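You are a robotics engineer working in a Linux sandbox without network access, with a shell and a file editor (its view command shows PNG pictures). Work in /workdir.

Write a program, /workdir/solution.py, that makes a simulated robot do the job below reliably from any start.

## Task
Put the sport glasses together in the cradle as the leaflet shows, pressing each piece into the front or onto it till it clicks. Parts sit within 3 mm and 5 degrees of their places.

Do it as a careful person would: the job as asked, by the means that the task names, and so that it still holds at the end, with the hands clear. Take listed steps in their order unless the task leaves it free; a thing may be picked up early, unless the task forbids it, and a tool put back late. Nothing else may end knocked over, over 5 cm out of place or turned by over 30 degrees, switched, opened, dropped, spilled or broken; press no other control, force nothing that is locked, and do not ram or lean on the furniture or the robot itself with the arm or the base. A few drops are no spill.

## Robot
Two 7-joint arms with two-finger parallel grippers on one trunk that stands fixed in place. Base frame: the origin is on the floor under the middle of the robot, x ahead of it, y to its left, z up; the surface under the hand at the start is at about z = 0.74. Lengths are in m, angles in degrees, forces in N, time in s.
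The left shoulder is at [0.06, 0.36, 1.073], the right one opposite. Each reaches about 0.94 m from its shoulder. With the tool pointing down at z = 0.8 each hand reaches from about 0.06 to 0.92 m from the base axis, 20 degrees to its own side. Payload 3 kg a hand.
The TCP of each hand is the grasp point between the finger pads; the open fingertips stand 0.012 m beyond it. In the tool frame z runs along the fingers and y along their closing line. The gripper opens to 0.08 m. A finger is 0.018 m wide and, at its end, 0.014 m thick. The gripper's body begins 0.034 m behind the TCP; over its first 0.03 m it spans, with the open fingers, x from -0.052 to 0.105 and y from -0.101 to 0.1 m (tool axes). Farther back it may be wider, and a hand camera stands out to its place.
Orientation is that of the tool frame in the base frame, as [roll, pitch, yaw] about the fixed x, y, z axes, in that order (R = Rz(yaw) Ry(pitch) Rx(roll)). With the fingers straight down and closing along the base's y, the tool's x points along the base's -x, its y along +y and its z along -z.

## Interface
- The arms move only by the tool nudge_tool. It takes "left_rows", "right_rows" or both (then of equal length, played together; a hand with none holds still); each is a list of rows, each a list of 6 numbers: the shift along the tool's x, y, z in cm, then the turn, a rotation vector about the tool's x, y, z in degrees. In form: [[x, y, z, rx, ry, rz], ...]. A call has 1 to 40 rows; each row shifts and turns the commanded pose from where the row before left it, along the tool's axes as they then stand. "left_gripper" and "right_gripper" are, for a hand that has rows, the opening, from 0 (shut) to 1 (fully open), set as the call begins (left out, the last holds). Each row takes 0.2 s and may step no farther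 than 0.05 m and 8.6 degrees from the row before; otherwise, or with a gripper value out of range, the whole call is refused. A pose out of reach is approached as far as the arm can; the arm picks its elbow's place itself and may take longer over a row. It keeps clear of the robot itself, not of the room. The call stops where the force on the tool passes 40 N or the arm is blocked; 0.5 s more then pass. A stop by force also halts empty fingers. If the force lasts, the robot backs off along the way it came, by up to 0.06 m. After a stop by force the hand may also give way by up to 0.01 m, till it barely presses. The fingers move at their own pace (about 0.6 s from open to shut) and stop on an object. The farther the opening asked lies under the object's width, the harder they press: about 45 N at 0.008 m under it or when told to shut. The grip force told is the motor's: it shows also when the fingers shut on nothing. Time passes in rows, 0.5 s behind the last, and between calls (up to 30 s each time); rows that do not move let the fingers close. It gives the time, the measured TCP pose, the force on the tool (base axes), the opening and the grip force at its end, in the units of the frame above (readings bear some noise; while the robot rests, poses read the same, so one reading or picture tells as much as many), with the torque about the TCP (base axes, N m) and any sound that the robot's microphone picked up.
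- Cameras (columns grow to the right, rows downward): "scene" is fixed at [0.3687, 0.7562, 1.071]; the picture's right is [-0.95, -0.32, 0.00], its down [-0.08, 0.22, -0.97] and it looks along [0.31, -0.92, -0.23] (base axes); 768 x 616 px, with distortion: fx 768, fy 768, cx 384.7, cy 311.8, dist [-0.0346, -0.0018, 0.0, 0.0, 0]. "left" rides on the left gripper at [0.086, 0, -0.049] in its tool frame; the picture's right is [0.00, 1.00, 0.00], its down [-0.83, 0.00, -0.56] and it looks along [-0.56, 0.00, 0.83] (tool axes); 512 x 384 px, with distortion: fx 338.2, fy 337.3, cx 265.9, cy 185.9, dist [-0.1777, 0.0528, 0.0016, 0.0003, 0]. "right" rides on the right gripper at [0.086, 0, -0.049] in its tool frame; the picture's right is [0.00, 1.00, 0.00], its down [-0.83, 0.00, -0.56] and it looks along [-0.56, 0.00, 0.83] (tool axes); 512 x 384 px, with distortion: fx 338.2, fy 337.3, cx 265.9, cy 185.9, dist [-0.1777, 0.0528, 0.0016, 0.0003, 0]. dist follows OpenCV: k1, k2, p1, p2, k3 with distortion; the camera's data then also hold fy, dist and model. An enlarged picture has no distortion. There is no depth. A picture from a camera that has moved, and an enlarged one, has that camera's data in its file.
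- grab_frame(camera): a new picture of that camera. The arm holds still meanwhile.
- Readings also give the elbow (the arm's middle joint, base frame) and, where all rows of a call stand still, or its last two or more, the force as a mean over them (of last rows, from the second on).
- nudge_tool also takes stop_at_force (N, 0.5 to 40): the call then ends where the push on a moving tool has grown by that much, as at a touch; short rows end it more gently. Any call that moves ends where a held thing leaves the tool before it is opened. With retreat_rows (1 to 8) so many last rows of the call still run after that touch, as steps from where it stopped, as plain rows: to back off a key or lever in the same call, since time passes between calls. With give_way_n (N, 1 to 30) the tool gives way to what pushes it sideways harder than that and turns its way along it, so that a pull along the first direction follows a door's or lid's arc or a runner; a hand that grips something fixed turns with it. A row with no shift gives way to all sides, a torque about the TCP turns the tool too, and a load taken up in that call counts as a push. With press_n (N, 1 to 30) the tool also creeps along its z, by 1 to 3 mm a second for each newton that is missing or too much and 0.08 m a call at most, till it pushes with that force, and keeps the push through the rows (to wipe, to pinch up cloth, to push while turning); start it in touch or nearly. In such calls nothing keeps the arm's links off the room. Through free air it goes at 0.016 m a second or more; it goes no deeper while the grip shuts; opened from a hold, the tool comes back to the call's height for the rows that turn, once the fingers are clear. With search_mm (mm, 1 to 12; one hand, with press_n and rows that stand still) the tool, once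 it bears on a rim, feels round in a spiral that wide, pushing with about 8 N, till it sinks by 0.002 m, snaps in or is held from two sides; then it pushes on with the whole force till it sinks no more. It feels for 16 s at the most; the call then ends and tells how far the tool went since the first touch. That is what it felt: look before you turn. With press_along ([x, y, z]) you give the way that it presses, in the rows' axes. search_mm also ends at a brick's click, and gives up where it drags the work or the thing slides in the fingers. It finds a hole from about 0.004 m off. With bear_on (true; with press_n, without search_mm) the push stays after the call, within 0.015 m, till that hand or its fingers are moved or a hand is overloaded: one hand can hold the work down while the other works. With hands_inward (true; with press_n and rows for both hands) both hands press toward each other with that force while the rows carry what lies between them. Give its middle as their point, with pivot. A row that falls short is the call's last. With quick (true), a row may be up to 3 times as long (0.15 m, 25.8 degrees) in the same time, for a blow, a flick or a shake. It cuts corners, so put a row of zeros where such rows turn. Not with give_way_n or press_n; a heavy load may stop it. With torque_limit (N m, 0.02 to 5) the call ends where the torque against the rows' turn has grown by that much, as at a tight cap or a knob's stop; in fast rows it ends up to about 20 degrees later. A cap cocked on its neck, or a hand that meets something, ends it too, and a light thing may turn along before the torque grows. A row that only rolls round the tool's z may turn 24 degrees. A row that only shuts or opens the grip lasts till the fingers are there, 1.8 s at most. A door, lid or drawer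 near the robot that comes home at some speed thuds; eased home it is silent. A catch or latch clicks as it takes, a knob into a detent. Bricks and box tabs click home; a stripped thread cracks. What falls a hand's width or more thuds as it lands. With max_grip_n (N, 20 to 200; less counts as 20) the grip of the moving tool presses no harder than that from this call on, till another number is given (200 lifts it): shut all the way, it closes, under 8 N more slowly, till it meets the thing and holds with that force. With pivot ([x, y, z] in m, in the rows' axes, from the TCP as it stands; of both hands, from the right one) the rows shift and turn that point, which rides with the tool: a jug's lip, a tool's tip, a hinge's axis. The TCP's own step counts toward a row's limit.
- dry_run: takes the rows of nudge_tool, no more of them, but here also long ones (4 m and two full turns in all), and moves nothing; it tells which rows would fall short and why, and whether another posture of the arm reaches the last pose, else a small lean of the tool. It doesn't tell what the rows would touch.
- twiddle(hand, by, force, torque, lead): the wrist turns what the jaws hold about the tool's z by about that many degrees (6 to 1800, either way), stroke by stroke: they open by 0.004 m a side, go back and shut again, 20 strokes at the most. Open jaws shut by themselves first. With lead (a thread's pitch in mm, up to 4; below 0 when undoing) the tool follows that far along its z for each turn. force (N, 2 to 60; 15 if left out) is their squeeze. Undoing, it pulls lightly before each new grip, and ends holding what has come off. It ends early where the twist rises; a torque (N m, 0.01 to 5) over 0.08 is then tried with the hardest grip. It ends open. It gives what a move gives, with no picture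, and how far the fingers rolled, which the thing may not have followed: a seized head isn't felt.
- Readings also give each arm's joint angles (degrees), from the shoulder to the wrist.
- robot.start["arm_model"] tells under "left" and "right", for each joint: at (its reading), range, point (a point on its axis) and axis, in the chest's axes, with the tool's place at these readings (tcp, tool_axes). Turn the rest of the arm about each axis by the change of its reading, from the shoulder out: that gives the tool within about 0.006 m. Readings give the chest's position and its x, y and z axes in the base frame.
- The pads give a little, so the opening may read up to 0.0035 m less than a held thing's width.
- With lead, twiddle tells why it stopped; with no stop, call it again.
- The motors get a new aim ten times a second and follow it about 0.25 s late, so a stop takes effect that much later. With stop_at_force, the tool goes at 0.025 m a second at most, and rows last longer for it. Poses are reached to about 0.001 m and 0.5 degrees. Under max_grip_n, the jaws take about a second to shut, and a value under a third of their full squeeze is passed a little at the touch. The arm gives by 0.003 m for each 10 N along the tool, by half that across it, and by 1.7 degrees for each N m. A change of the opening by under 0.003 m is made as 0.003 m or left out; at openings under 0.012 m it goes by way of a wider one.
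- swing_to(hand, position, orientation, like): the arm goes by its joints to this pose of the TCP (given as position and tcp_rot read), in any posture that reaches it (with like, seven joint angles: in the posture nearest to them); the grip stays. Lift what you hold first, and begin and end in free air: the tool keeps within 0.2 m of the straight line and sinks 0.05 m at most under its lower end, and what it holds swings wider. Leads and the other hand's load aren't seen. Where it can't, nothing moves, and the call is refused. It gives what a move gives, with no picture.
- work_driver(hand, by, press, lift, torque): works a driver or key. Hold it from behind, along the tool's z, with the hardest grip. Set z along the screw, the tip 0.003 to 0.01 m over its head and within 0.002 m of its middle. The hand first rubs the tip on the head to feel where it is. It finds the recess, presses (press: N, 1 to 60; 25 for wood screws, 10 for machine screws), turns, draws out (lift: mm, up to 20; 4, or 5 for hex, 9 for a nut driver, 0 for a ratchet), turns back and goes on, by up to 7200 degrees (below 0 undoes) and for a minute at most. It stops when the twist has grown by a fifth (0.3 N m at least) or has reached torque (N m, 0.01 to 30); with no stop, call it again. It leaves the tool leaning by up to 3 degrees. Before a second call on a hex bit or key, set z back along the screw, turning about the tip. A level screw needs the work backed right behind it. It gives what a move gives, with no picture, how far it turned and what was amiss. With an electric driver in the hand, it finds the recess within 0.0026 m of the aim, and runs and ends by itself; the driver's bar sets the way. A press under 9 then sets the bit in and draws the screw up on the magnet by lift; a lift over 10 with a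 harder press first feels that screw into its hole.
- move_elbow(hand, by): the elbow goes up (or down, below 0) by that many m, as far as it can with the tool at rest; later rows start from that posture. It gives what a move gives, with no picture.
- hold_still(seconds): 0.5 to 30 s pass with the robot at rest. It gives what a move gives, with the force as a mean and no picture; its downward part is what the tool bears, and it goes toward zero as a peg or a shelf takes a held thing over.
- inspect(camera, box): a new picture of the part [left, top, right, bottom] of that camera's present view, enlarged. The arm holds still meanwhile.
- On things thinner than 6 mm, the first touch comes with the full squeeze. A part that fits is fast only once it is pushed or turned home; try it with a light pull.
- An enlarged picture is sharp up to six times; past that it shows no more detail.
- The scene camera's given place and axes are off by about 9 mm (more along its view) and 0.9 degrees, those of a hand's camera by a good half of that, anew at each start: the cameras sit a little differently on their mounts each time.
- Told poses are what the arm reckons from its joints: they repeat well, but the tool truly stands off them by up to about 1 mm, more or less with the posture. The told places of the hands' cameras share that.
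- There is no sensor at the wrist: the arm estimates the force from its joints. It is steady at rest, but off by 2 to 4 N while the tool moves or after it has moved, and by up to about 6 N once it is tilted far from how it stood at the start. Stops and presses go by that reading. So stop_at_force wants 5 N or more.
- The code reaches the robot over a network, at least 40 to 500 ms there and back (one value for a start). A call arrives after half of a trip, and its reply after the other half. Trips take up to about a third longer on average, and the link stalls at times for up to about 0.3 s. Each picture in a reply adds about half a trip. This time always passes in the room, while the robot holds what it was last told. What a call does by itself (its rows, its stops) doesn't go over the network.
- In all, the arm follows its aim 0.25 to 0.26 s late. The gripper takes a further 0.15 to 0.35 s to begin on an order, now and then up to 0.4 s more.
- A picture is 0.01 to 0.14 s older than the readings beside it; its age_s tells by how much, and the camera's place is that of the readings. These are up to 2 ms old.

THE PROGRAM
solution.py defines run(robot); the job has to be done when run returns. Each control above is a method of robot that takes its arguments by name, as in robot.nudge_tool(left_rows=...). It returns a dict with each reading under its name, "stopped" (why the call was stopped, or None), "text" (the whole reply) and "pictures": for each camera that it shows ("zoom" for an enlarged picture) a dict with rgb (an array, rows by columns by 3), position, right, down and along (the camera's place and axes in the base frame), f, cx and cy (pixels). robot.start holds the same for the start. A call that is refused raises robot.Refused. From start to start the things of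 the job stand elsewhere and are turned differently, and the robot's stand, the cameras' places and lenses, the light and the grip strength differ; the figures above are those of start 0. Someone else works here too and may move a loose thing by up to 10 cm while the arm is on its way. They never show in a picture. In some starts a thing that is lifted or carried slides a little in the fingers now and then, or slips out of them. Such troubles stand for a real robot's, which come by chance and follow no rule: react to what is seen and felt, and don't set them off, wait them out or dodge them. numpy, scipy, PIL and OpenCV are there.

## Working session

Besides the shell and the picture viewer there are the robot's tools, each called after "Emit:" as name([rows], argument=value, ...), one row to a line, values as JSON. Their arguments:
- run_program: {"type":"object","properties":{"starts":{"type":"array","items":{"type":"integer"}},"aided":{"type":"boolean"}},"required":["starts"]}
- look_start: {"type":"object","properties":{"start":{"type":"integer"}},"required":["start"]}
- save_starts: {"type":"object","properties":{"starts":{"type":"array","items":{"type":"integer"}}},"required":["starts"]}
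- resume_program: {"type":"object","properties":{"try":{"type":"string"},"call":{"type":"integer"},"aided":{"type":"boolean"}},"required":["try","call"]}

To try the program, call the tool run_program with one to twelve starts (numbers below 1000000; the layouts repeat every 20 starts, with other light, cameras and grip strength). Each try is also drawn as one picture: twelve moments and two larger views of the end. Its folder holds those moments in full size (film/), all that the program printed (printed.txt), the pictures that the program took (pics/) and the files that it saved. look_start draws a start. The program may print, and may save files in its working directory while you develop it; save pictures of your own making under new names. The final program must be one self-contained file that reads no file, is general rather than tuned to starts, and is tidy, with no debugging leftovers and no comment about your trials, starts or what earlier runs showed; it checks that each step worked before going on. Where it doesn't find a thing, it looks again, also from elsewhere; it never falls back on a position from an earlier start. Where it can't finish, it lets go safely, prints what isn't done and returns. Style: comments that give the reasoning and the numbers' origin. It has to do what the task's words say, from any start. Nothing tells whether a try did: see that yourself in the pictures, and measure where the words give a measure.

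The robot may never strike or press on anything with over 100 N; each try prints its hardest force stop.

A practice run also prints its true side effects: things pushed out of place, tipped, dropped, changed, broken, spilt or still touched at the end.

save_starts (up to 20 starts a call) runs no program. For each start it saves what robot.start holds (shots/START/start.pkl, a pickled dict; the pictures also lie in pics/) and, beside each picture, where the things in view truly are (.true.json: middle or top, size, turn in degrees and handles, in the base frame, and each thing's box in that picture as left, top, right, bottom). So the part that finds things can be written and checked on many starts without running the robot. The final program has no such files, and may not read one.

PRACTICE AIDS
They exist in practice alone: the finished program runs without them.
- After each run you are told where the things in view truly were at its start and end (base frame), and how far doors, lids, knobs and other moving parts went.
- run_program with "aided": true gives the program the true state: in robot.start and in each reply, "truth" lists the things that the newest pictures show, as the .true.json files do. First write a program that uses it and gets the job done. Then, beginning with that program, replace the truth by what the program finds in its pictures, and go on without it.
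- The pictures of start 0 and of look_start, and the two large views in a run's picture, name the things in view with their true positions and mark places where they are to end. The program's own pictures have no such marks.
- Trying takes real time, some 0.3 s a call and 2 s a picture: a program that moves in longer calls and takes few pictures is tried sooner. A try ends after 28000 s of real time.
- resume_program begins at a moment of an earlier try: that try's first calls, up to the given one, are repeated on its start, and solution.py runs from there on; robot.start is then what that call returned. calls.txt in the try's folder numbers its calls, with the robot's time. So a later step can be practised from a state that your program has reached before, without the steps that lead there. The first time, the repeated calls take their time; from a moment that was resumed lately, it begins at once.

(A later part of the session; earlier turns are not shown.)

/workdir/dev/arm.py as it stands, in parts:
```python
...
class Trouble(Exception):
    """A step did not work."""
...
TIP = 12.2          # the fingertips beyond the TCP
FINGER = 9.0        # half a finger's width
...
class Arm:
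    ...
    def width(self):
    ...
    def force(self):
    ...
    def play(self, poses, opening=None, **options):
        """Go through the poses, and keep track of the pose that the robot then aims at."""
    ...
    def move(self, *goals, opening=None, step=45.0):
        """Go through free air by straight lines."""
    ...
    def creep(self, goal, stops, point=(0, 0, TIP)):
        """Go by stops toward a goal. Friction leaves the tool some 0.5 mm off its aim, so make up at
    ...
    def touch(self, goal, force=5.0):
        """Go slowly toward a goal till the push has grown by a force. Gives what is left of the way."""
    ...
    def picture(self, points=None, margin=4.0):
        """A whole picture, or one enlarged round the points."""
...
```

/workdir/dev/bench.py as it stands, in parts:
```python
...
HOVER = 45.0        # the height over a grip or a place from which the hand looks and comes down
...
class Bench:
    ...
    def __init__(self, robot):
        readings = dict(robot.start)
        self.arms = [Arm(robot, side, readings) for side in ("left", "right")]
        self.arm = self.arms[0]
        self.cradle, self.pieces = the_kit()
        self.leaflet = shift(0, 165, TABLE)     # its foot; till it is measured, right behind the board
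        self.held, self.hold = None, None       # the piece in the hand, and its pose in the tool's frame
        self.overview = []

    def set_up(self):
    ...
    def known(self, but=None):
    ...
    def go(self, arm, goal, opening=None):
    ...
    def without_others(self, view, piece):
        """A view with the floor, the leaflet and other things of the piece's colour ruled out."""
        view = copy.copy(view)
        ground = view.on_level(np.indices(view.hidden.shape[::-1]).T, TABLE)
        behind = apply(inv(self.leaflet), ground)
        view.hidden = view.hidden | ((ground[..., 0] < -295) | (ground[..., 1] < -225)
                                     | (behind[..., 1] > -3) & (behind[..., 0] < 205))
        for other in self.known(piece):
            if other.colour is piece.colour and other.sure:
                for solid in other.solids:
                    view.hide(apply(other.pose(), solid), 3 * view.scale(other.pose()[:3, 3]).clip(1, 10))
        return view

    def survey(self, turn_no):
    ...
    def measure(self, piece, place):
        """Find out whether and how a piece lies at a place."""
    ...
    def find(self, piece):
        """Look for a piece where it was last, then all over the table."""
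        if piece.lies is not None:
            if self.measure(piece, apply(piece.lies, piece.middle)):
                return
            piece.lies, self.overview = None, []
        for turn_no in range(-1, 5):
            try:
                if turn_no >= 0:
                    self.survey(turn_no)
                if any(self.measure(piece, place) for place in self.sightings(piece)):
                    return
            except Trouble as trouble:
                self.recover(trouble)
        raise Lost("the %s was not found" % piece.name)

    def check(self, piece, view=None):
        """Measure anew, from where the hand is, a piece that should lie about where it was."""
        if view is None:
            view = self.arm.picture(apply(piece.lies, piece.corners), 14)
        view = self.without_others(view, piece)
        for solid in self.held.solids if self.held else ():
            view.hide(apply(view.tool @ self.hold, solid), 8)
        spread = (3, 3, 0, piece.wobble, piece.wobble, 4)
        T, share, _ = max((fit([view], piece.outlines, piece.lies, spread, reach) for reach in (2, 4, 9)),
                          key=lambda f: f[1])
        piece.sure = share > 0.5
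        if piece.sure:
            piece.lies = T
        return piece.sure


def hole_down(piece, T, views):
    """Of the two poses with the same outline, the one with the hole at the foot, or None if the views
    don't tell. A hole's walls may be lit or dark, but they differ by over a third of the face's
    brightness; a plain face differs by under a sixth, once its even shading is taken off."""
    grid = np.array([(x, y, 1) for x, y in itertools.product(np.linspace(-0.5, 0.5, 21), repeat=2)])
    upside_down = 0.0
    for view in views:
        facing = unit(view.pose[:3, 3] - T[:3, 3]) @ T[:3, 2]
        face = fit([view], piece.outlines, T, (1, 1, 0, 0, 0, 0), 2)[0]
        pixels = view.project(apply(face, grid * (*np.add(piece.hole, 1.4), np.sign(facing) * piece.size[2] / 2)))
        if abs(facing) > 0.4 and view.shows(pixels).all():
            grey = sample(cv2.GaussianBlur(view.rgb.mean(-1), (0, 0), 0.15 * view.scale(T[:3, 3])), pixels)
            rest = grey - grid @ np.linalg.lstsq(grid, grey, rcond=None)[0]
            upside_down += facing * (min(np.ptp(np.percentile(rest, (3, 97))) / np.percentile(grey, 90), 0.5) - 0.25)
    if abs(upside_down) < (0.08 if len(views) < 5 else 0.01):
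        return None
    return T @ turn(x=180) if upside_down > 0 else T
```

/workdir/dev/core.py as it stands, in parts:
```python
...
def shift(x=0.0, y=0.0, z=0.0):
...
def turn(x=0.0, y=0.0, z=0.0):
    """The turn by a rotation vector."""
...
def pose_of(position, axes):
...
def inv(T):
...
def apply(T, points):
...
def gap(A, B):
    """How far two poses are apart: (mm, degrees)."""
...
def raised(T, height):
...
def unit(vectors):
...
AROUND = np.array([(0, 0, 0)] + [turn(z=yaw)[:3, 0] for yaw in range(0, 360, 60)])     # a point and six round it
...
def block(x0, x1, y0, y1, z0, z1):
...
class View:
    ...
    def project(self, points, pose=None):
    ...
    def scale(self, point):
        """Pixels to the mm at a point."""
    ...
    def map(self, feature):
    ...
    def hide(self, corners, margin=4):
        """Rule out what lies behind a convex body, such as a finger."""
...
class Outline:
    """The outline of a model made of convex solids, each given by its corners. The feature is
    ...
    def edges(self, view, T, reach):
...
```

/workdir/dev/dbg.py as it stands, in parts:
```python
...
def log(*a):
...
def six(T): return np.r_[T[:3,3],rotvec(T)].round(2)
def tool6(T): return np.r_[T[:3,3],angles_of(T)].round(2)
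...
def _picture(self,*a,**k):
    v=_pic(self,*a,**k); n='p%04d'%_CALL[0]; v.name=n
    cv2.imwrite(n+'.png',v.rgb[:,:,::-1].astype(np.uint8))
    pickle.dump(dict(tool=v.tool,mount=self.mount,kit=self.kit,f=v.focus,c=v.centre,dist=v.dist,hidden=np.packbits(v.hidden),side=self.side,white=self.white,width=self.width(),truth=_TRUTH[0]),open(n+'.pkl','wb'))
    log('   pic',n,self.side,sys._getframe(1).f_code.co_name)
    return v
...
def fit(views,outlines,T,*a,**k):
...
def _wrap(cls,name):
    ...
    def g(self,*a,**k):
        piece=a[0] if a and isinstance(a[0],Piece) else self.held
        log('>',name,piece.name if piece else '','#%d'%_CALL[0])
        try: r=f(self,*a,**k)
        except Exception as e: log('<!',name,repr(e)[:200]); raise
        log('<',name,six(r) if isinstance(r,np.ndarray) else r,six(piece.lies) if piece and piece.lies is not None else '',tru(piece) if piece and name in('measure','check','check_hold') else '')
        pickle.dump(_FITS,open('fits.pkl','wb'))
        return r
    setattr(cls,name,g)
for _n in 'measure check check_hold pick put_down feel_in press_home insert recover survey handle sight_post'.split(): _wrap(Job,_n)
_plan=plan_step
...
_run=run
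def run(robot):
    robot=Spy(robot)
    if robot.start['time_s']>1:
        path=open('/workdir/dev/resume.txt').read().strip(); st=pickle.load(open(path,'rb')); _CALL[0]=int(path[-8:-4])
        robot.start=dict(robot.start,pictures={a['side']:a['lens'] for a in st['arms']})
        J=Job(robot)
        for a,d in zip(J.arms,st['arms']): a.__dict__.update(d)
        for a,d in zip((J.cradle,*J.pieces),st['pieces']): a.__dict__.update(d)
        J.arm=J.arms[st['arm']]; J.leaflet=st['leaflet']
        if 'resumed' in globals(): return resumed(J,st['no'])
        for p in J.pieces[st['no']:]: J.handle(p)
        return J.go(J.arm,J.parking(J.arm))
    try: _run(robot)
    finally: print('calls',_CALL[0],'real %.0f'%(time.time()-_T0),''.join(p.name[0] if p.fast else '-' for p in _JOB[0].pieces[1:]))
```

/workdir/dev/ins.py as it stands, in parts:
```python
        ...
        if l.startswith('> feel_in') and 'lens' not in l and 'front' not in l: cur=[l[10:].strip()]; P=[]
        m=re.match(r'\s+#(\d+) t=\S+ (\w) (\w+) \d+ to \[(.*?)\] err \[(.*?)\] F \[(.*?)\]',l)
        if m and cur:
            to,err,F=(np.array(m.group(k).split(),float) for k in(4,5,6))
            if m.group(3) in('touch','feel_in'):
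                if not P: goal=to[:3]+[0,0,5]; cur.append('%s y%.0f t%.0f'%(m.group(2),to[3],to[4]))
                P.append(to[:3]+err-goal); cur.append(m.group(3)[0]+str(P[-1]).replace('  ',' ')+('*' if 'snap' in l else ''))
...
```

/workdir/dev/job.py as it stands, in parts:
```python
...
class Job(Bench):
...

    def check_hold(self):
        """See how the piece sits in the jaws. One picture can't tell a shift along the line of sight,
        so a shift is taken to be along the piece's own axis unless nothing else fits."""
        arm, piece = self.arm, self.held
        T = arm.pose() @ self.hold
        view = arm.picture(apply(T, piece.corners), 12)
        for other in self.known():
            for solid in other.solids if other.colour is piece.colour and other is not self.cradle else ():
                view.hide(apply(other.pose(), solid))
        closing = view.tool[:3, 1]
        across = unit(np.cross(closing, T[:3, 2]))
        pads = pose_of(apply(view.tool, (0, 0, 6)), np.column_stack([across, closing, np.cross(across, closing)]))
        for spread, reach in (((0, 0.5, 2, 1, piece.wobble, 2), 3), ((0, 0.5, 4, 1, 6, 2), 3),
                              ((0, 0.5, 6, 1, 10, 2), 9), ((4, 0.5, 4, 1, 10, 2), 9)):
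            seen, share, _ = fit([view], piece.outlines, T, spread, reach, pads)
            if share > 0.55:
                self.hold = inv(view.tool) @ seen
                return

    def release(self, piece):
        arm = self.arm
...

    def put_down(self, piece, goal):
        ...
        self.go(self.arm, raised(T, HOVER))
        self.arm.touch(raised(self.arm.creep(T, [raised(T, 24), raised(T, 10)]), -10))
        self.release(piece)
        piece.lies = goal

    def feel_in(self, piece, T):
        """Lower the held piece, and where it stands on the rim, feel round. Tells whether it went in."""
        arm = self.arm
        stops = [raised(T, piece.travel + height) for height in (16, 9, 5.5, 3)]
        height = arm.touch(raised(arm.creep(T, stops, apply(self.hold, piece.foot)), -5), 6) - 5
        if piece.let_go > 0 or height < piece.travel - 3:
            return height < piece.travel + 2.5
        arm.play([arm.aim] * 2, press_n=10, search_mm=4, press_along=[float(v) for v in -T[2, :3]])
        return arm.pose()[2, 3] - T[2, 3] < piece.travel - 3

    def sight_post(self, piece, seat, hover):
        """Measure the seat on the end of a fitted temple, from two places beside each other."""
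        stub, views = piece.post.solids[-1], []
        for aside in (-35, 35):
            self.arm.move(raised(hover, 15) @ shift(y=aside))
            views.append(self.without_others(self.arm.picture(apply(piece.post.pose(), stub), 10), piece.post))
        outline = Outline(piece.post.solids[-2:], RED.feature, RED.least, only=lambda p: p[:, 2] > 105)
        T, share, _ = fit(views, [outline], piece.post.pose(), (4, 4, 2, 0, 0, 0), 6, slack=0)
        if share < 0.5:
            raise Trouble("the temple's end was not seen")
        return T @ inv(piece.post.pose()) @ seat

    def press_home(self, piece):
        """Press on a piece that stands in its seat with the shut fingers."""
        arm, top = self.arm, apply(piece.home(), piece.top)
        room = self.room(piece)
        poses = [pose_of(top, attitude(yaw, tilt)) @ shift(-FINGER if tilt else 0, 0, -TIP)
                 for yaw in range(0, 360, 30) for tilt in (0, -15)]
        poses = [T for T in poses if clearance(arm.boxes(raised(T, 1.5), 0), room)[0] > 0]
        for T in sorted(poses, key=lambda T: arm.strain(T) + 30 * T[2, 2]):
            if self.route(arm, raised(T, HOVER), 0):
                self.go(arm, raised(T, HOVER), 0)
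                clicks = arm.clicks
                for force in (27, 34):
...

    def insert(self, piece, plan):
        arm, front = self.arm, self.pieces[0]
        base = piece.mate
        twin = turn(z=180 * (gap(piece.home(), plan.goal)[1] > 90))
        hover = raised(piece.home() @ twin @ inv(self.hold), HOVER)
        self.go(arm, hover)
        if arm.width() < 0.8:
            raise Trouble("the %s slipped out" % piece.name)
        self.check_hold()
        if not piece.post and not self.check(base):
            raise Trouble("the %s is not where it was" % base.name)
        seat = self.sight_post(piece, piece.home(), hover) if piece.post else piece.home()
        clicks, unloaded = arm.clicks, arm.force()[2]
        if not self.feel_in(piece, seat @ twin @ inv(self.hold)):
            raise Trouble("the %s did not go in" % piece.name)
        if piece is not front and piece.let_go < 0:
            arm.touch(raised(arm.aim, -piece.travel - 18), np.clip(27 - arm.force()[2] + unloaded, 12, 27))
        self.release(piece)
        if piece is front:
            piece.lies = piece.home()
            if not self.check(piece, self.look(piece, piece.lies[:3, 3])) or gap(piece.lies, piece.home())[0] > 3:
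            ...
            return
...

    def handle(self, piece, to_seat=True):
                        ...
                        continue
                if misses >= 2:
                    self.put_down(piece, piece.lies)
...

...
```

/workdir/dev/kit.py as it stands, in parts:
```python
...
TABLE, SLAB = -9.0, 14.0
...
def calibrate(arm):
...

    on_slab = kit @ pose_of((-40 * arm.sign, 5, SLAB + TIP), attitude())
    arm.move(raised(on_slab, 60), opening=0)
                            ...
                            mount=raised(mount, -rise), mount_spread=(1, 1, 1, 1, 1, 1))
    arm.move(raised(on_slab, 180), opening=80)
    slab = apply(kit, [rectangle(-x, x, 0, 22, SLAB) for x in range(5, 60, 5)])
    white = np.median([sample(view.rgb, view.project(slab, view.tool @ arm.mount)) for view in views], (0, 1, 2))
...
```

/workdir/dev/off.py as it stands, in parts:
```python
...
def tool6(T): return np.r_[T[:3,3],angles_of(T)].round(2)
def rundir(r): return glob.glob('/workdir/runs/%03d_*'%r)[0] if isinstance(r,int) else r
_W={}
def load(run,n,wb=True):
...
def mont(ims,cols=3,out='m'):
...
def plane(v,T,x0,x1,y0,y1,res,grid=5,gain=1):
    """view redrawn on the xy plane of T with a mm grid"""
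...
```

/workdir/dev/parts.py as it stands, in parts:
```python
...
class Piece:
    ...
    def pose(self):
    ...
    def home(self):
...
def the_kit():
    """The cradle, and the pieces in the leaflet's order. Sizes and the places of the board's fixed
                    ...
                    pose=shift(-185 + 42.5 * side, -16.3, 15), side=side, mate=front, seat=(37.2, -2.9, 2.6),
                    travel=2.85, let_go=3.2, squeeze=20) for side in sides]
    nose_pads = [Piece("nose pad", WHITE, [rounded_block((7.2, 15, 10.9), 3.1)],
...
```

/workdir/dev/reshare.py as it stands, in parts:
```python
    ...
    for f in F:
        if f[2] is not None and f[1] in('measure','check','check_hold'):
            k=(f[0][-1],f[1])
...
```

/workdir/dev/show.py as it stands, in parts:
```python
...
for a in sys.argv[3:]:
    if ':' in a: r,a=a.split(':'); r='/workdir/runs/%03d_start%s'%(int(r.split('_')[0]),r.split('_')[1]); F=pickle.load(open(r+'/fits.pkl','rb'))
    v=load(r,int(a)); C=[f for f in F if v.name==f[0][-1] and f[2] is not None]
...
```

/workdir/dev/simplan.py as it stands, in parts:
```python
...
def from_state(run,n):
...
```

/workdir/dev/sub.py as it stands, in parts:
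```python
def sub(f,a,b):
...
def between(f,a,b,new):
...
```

```bash
cd /workdir/dev; cat > bias.py <<'E'
from off import *
import collections
R=collections.defaultdict(list)
for run in sys.argv[1:]:
    r='/workdir/runs/'+run; F=pickle.load(open(r+'/fits.pkl','rb')); cr,P=the_kit(); P=P+[cr]; best={}
    for f in F:
        if f[2] is not None and f[1] in('check','check_hold') and f[4]>.45:
            k=(f[0][-1],f[1])
            if k not in best or f[4]>best[k][4]: best[k]=f
    for f in best.values():
        v=load(r,int(f[0][0][1:])); p=P[f[2]]; T=f[3]; sc=v.scale(T[:3,3])
        pts,n,px,ok=p.outlines[0].edges(v,T,max(4,1.2*sc)); W=apply(T,pts)
        d=((px-v.project(W))*n).sum(1)/np.array([v.scale(w) for w in W])
        bands=((0,8),(8,35),(35,60),(60,90),(90,108),(108,131)) if p.name=='temple' else ((-99,999),)
        for b in bands:
          m=ok&(pts[:,2]>=b[0])&(pts[:,2]<b[1])
          for ax in(0,1):
            A,B=m&(n[:,ax]>.8),m&(n[:,ax]<-.8)
            if A.sum()>1 and B.sum()>1: R[p.name,f[1],b,'wh'[ax]].append(np.median(d[A])+np.median(d[B]))
for k,v in sorted(R.items()): print(*k,len(v),np.percentile(v,(10,50,90)))
E
OMP_NUM_THREADS=1 python3 bias.py 018_start{2,9,13,1,18}
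```

```text
brow pad check (-99, 999) h 20 [-0.07  0.1   0.27]
brow pad check (-99, 999) w 20 [0.04 0.26 0.55]
brow pad check_hold (-99, 999) h 9 [-0.09  0.01  0.58]
brow pad check_hold (-99, 999) w 9 [-0.36 -0.23 -0.14]
cradle check (-99, 999) h 5 [-0.39 -0.19 -0.06]
ear grip check (-99, 999) h 6 [-0.03  0.13  0.53]
ear grip check (-99, 999) w 6 [0.22 0.39 0.56]
ear grip check_hold (-99, 999) h 3 [-0.06 -0.04  0.04]
ear grip check_hold (-99, 999) w 3 [-0.44 -0.41 -0.38]
front check (-99, 999) h 41 [-0.51 -0.16  0.36]
front check (-99, 999) w 47 [-0.15  0.05  0.38]
front check_hold (-99, 999) h 5 [-0.16 -0.09  0.08]
front check_hold (-99, 999) w 5 [-0.28 -0.21 -0.07]
lens check (-99, 999) h 16 [-1.13 -0.73  0.36]
lens check (-99, 999) w 16 [-0.4  -0.02  0.26]
lens check_hold (-99, 999) h 10 [-0.02  0.18  0.3 ]
lens check_hold (-99, 999) w 10 [-0.3  -0.16  0.13]
nose pad check (-99, 999) h 25 [-0.4   0.01  0.21]
nose pad check (-99, 999) w 25 [0.05 0.18 0.28]
nose pad check_hold (-99, 999) h 9 [-0.13  0.01  0.19]
side shield check (-99, 999) h 6 [-0.49 -0.18 -0.07]
side shield check (-99, 999) w 6 [-0.11 -0.04 -0.03]
side shield check_hold (-99, 999) h 2 [-0.01  0.21  0.43]
side shield check_hold (-99, 999) w 6 [-0.47 -0.1  -0.05]
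temple check (8, 35) w 8 [-1.1  -0.88 -0.15]
temple check (35, 60) w 8 [-0.56 -0.29  0.48]
temple check (60, 90) w 8 [-0.44 -0.23 -0.07]
temple check (90, 108) h 1 [0.01 0.01 0.01]
temple check (90, 108) w 4 [-0.39 -0.21 -0.03]
temple check (108, 131) w 8 [-1.22 -0.59 -0.38]
temple check_hold (0, 8) w 2 [-0.84 -0.84 -0.83]
temple check_hold (8, 35) w 6 [-2.08 -1.3  -0.84]
temple check_hold (35, 60) w 6 [-1.64 -1.32 -0.97]
temple check_hold (60, 90) w 6 [-0.93 -0.56 -0.37]
temple check_hold (90, 108) w 2 [-0.68 -0.6  -0.52]
```

```bash
cd /workdir/dev; cat > /tmp/f.py <<'E'
import sys; sys.path.insert(0,'/workdir/dev')
from off import *
cr,P=the_kit(); ims=[]
for run,n,m in (('018_start13',843,844),('018_start1',687,688),('018_start18',778,779),('018_start18',811,812),('018_start18',811,811)):
    r='/workdir/runs/'+run; F=pickle.load(open(r+'/fits.pkl','rb')); f=[f for f in F if f[0][-1]=='p%04d'%n][-1]
    v=load(r,m); T=f[3]@pose_of((0,-5,0),np.array([[1,0,0],[0,0,-1],[0,1,0.]]))
    im=plane(v,T,-8,8,-10,70,10,grid=2 if 0 else 5); ims.append(im)
    v.rgb=np.repeat(v.map(redness)[...,None],3,2)*400+30; ims.append(plane(v,T,-6,6,-10,70,10,grid=5))
mont(ims,10)
E
python3 /tmp/f.py
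```

```text
(no output)
```

View /workdir/v/m.png

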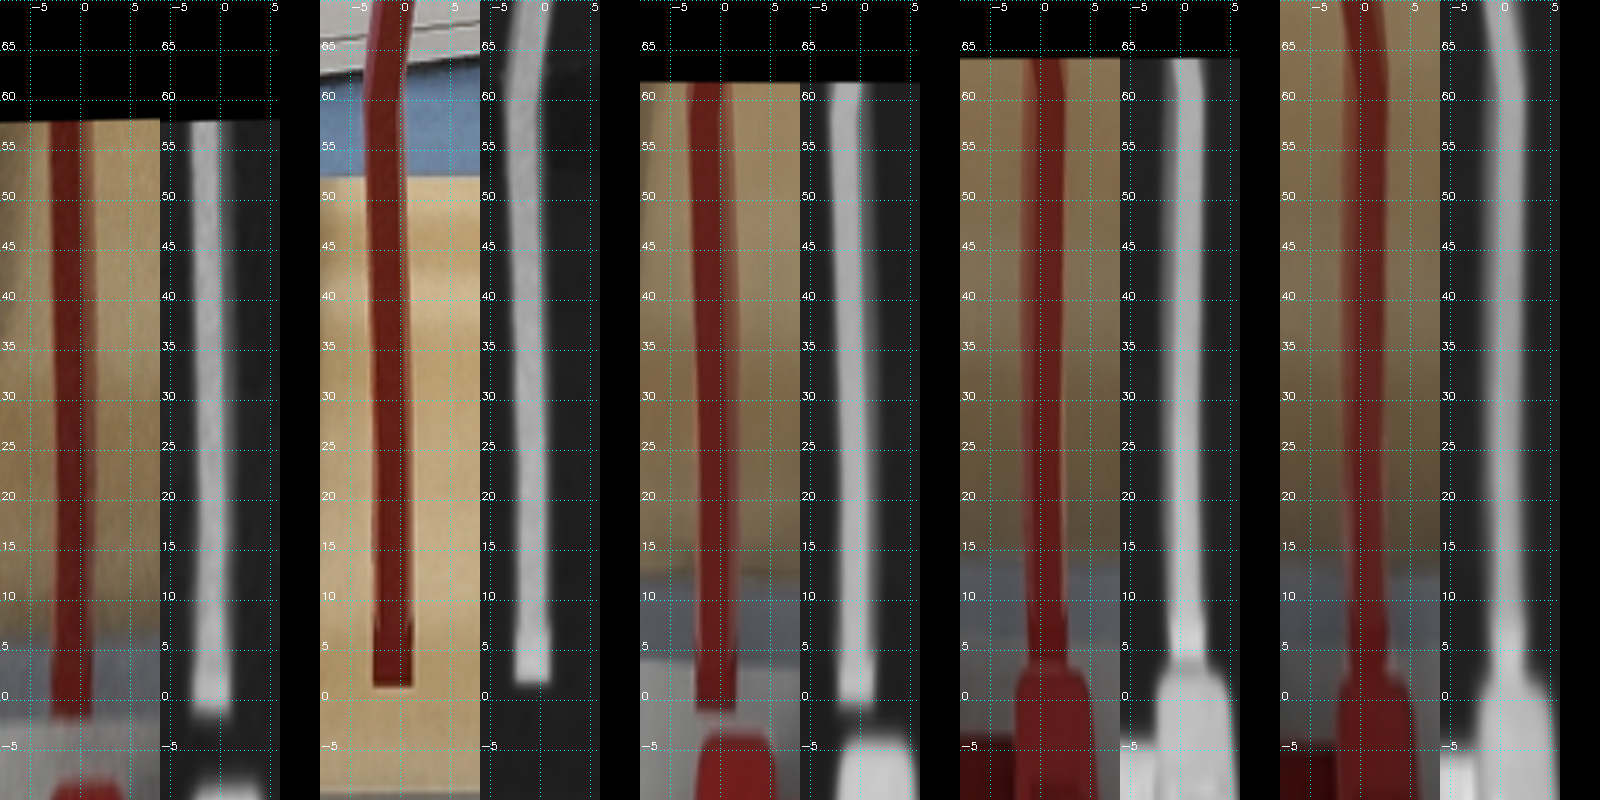

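```bash
cd /workdir/dev; cp job.py job_search.old; python3 - <<'E'
from sub import *
# calibration: pin the mount at the fingertips
sub('kit.py','''    arm.move(raised(on_slab, 180), opening=80)
''','''    # Last, make it agree with the fingers: their pads stand out black against the slab, 19 by 15.4 mm.
    arm.move(raised(on_slab, 10))
    pads = block(FINGER, FINGER, -9.5, 9.5, -5.7, 9.7)
    view = arm.picture(apply(arm.pose(), pads))
    view.hidden[:] = 0
    outline = Outline([pads], darkness, 0.1, only=lambda p: p[:, 2] > -4)
    tool, share, _ = fit([view], [outline], view.tool, (1, 1, 0, 0, 0, 0), 2.5)
    if share > 0.5:
        arm.mount = inv(tool) @ view.pose
    arm.move(raised(on_slab, 180), opening=80)
''')
sub('kit.py','(-40 * arm.sign, 5, SLAB + TIP)','(-40 * arm.sign, 0, SLAB + TIP)')
sub('parts.py','let_go=3.2','let_go=4.7')
# fitted pieces hide the front
sub('bench.py','''        for other in self.known(piece):
            if other.colour is piece.colour and other.sure:
                for solid in other.solids:
                    view.hide(apply(other.pose(), solid), 3 * view.scale(other.pose()[:3, 3]).clip(1, 10))
''','''        for other in self.known(piece):
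            alike = other.colour is piece.colour and other.sure
            if alike or other.fast and other.mate is piece and other.let_go < 0:
                for solid in other.solids:
                    view.hide(apply(other.pose(), solid), (1 + 2 * alike) * view.scale(other.pose()[:3, 3]).clip(1, 10))
''')
sub('bench.py','''            piece.lies, self.overview = None, []
''','''            self.overview = []
''')
between('bench.py','        spread = (3, 3, 0, piece.wobble','\n\ndef hole_down','''        spread = (3, 3, 0, piece.wobble, piece.wobble, 4)
        found = []
        for aside, reach in ((AROUND[0], 2), (AROUND[0], 9), *((5 * way, 4) for way in AROUND)):
            found.append(fit([view], piece.outlines, shift(*aside) @ piece.lies, spread, reach))
            if found[-1][1] > 0.85:
                break
        T, share, _ = max(found, key=lambda f: f[1])
        piece.sure = share > 0.45
        if piece.sure:
            piece.lies = T
        return piece.sure
''')
between('job.py','    def check_hold','    def release','''    def check_hold(self, hover):
        """See how the piece's foot sits in the jaws, against the plain board before the cradle. One picture
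        can't tell a shift along the line of sight, so the likelier causes are tried first: a temple swings
        about the pads, anything else slides along its own axis."""
        arm, piece = self.arm, self.held
        foot = apply(hover @ self.hold, piece.foot)
        behind = foot - self.sight(hover) * foot[2]
        self.go(arm, shift(y=-70 - behind[1]) @ hover)
        T, high = arm.pose() @ self.hold, piece.foot[2] + (10 if piece.wobble else 40)
        view = arm.picture(apply(T, piece.corners[piece.corners[:, 2] < high]), 18)
        outline = Outline(piece.solids, piece.colour.feature, piece.colour.least, only=lambda p: p[:, 2] < high)
        closing = view.tool[:3, 1]
        across = unit(np.cross(closing, T[:3, 2]))
        pads = pose_of(apply(view.tool, (0, 0, 6)), np.column_stack([across, closing, np.cross(across, closing)]))
        swung, slid = (0, 0.3, 0, 1, 4, 0.5), (0, 0.5, 4, 1, 0.5, 1)
        found = []
        for doubt, spread in enumerate((swung if piece.size[2] > 100 else slid, (0, 0.5, 4, 1, 8, 2), (4, 0.5, 4, 1, 8, 2))):
            for reach in (2, 5, 12):
                seen, share, _ = fit([view], [outline], T, spread, reach, pads)
                found.append((share - 0.15 * doubt, seen))
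        share, seen = max(found, key=lambda f: f[0])
        if share > 0.35:
            self.hold = inv(view.tool) @ seen

    def sight(self, T):
        """The way from the held piece's foot to the camera, for each mm of height; upright if it is nearly level."""
        way = unit((T @ self.arm.mount)[:3, 3] - apply(T @ self.hold, self.held.foot))
        return way / way[2] if way[2] > 0.4 else np.array([0, 0, 1.0])

''')
sub('job.py','[raised(T, 24), raised(T, 10)]','[raised(T, 32), raised(T, 21)]')
between('job.py','    def feel_in','    def sight_post','''    def feel_in(self, piece, T):
        """Lower the held piece till it enters its seat, and tell whether it did. A tall piece would swing
        in the jaws or tip the glasses if it were rubbed about, so it is lifted and tried at spots all round."""
        arm, spots = self.arm, list(1.1 * AROUND)
        for _ in range(9):
            spot = shift(*spots[0]) @ T
            stops = [raised(spot, piece.travel + height) for height in (14, 8, 5, 2.5)]
            height = arm.touch(raised(arm.creep(spot, stops, apply(self.hold, piece.foot)), -5), 8) - 5
            if piece.let_go > 0 or height < piece.travel - 3:
                return height < max(piece.let_go + 2.5, piece.travel)
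            if height > piece.travel + 2:
                # The foot is lower than it seemed, so it is farther along the line of sight.
                T = shift(*self.sight(T) * (height - piece.travel)) @ T
            elif T[2, 3] < 100:
                return self.rub_in(T[2, 3] + piece.travel - 3)
            else:
                spots.append(spots.pop(0))
            arm.move(raised(arm.aim, 5))
        return False

    def rub_in(self, depth):
        """Rub the piece on the rim in widening circles till the tool drops under a depth. Aiming 4.5 mm too
        low makes the arm a spring of 9 N. Each circle ends at the middle, so the loose cradle isn't dragged off."""
        arm, middle = self.arm, self.arm.aim
        for count, radius in enumerate(np.arange(1.0, 3.5, 0.35)):
            pressed = raised(middle, arm.pose()[2, 3] - middle[2, 3] - 4.5)
            circle = [shift(*radius * turn(z=angle + 140 * count)[:3, 0]) @ pressed for angle in range(0, 440, 36)]
            arm.play([pressed, *circle, pressed])
            if arm.pose()[2, 3] < depth:
                return True
        return False

''')
between('job.py','    def insert','        self.release(piece)\n        if piece is front','''    def insert(self, piece, plan):
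        arm, front = self.arm, self.pieces[0]
        twin = turn(z=180 * (gap(piece.home(), plan.goal)[1] > 90))

        def tool_for(seat):
            return seat @ twin @ inv(self.hold)

        self.check_hold(raised(tool_for(piece.home()), HOVER))
        self.go(arm, raised(tool_for(piece.home()), HOVER))
        if arm.width() < 0.8:
            raise Trouble("the %s slipped out" % piece.name)
        if not piece.post and not self.check(piece.mate):
            raise Trouble("the %s is not where it was" % piece.mate.name)
        seat = self.sight_post(piece, piece.home(), arm.aim) if piece.post else piece.home()
        clicks, unloaded = arm.clicks, arm.force()[2]
        if not self.feel_in(piece, tool_for(seat)) and arm.clicks == clicks:
            raise Trouble("the %s did not go in" % piece.name)
        if piece is not front and piece.let_go < 0 and arm.clicks == clicks:
            arm.touch(raised(arm.aim, -piece.travel - 18), np.clip(27 - arm.force()[2] + unloaded, 12, 27))
''')
sub('job.py','if misses >= 2:','if misses >= 2 and not piece.wobble:')
sub('dbg.py',"feel_in press_home","feel_in rub_in press_home")
sub('dbg.py',"        try: r=f(self,*a,**k)\n","        if name=='feel_in': log('SEAT',tool6(a[1]))\n        try: r=f(self,*a,**k)\n")
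sub('dbg.py',"v.rgb[:,:,::-1].astype(np.uint8)","v.rgb[:,:,::-1].clip(0,255).astype(np.uint8)")
sub('dbg.py',"    try: _run(robot)\n","    try: _run(robot)\n    except Exception: import traceback; print(traceback.format_exc()[-500:])\n")
sub('ins.py',"if not P: goal=to[:3]+[0,0,5]; cur","if not P: cur")
sub('ins.py',"        m=re.match","        if l.startswith('SEAT'): goal=np.array(l[6:-2].split(),float)[:3]\n        m=re.match")
sub('ins.py',"in('touch','feel_in')","in('touch','rub_in')")
E
cat > /tmp/f.py <<'E'
import sys; sys.path.insert(0,'/workdir/dev')
from simplan import *
import glob
for run,n,lies in (('018_start2',619,None),('018_start2',686,None),('018_start1',688,None),('018_start13',844,None),('018_start18',718,None)):
    st=max(int(f[-8:-4]) for f in glob.glob('/workdir/runs/%s/state*'%run) if int(f[-8:-4])<n)
    J,p=from_state(run,st); v=load('/workdir/runs/'+run,n); f=J.pieces[0]; t=time.time()
    ok=J.check(f,v); tr=[apply(inv(v.d['kit']),np.array(t['centre'])*1000) for t in v.d['truth'] if 'front'in t['name']][:1]
    print(run,n,ok,six(f.lies),fit([J.without_others(v,f)],f.outlines,f.lies,(1,1,0,0,0,1),.5)[1],tr,time.time()-t)
for run,ns in (('018_start2',(707,711,715)),('018_start1',(711,715,719))):
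    st=max(int(f[-8:-4]) for f in glob.glob('/workdir/runs/%s/state*'%run)); J,p=from_state(run,st); f=J.pieces[0]
    V=iter([load('/workdir/runs/'+run,n) for n in ns*2]); J.look=lambda *a:next(V); t=time.time()
    print(J.measure(f,apply(f.lies,f.middle)),six(f.lies),time.time()-t)
E
OMP_NUM_THREADS=1 python3 /tmp/f.py
```

```text
018_start2 619 True [-7.69 -0.46 14.    0.    0.   -2.13] 0.8040129010338322 [array([-9.61, -1.91, 19.61])] 0.4563901424407959
018_start2 686 True [-8.6  -1.22 14.    0.    0.   -3.22] 0.9039642787129756 [array([-8.3 , -1.59, 19.28])] 0.4051358699798584
018_start1 688 True [-1.31  3.94 14.    0.    0.   -0.26] 0.9713549187891626 [array([ 0.06,  4.72, 19.5 ])] 0.11301684379577637
018_start13 844 True [-0.46  2.91 14.    0.    0.    0.37] 0.8941872838443986 [array([-0.05,  3.63, 19.68])] 0.10983896255493164
018_start18 718 True [ 5.1   4.18 14.    0.    0.    0.29] 0.9214440087177981 [array([ 6.06,  3.75, 19.55])] 0.10623598098754883Traceback (most recent call last):
  File "/tmp/f.py", line 11, in <module>
    V=iter([load('/workdir/runs/'+run,n) for n in ns*2]); J.look=lambda *a:next(V); t=time.time()
            ~~~~^^^^^^^^^^^^^^^^^^^^^^^^
  File "/workdir/dev/off.py", line 14, in load
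    b=rundir(run)+'/p%04d'%n; d=pickle.load(open(b+'.pkl','rb'))
                                            ~~~~^^^^^^^^^^^^^^^
FileNotFoundError: [Errno 2] No such file or directory: '/workdir/runs/018_start2/p0707.pkl'
```

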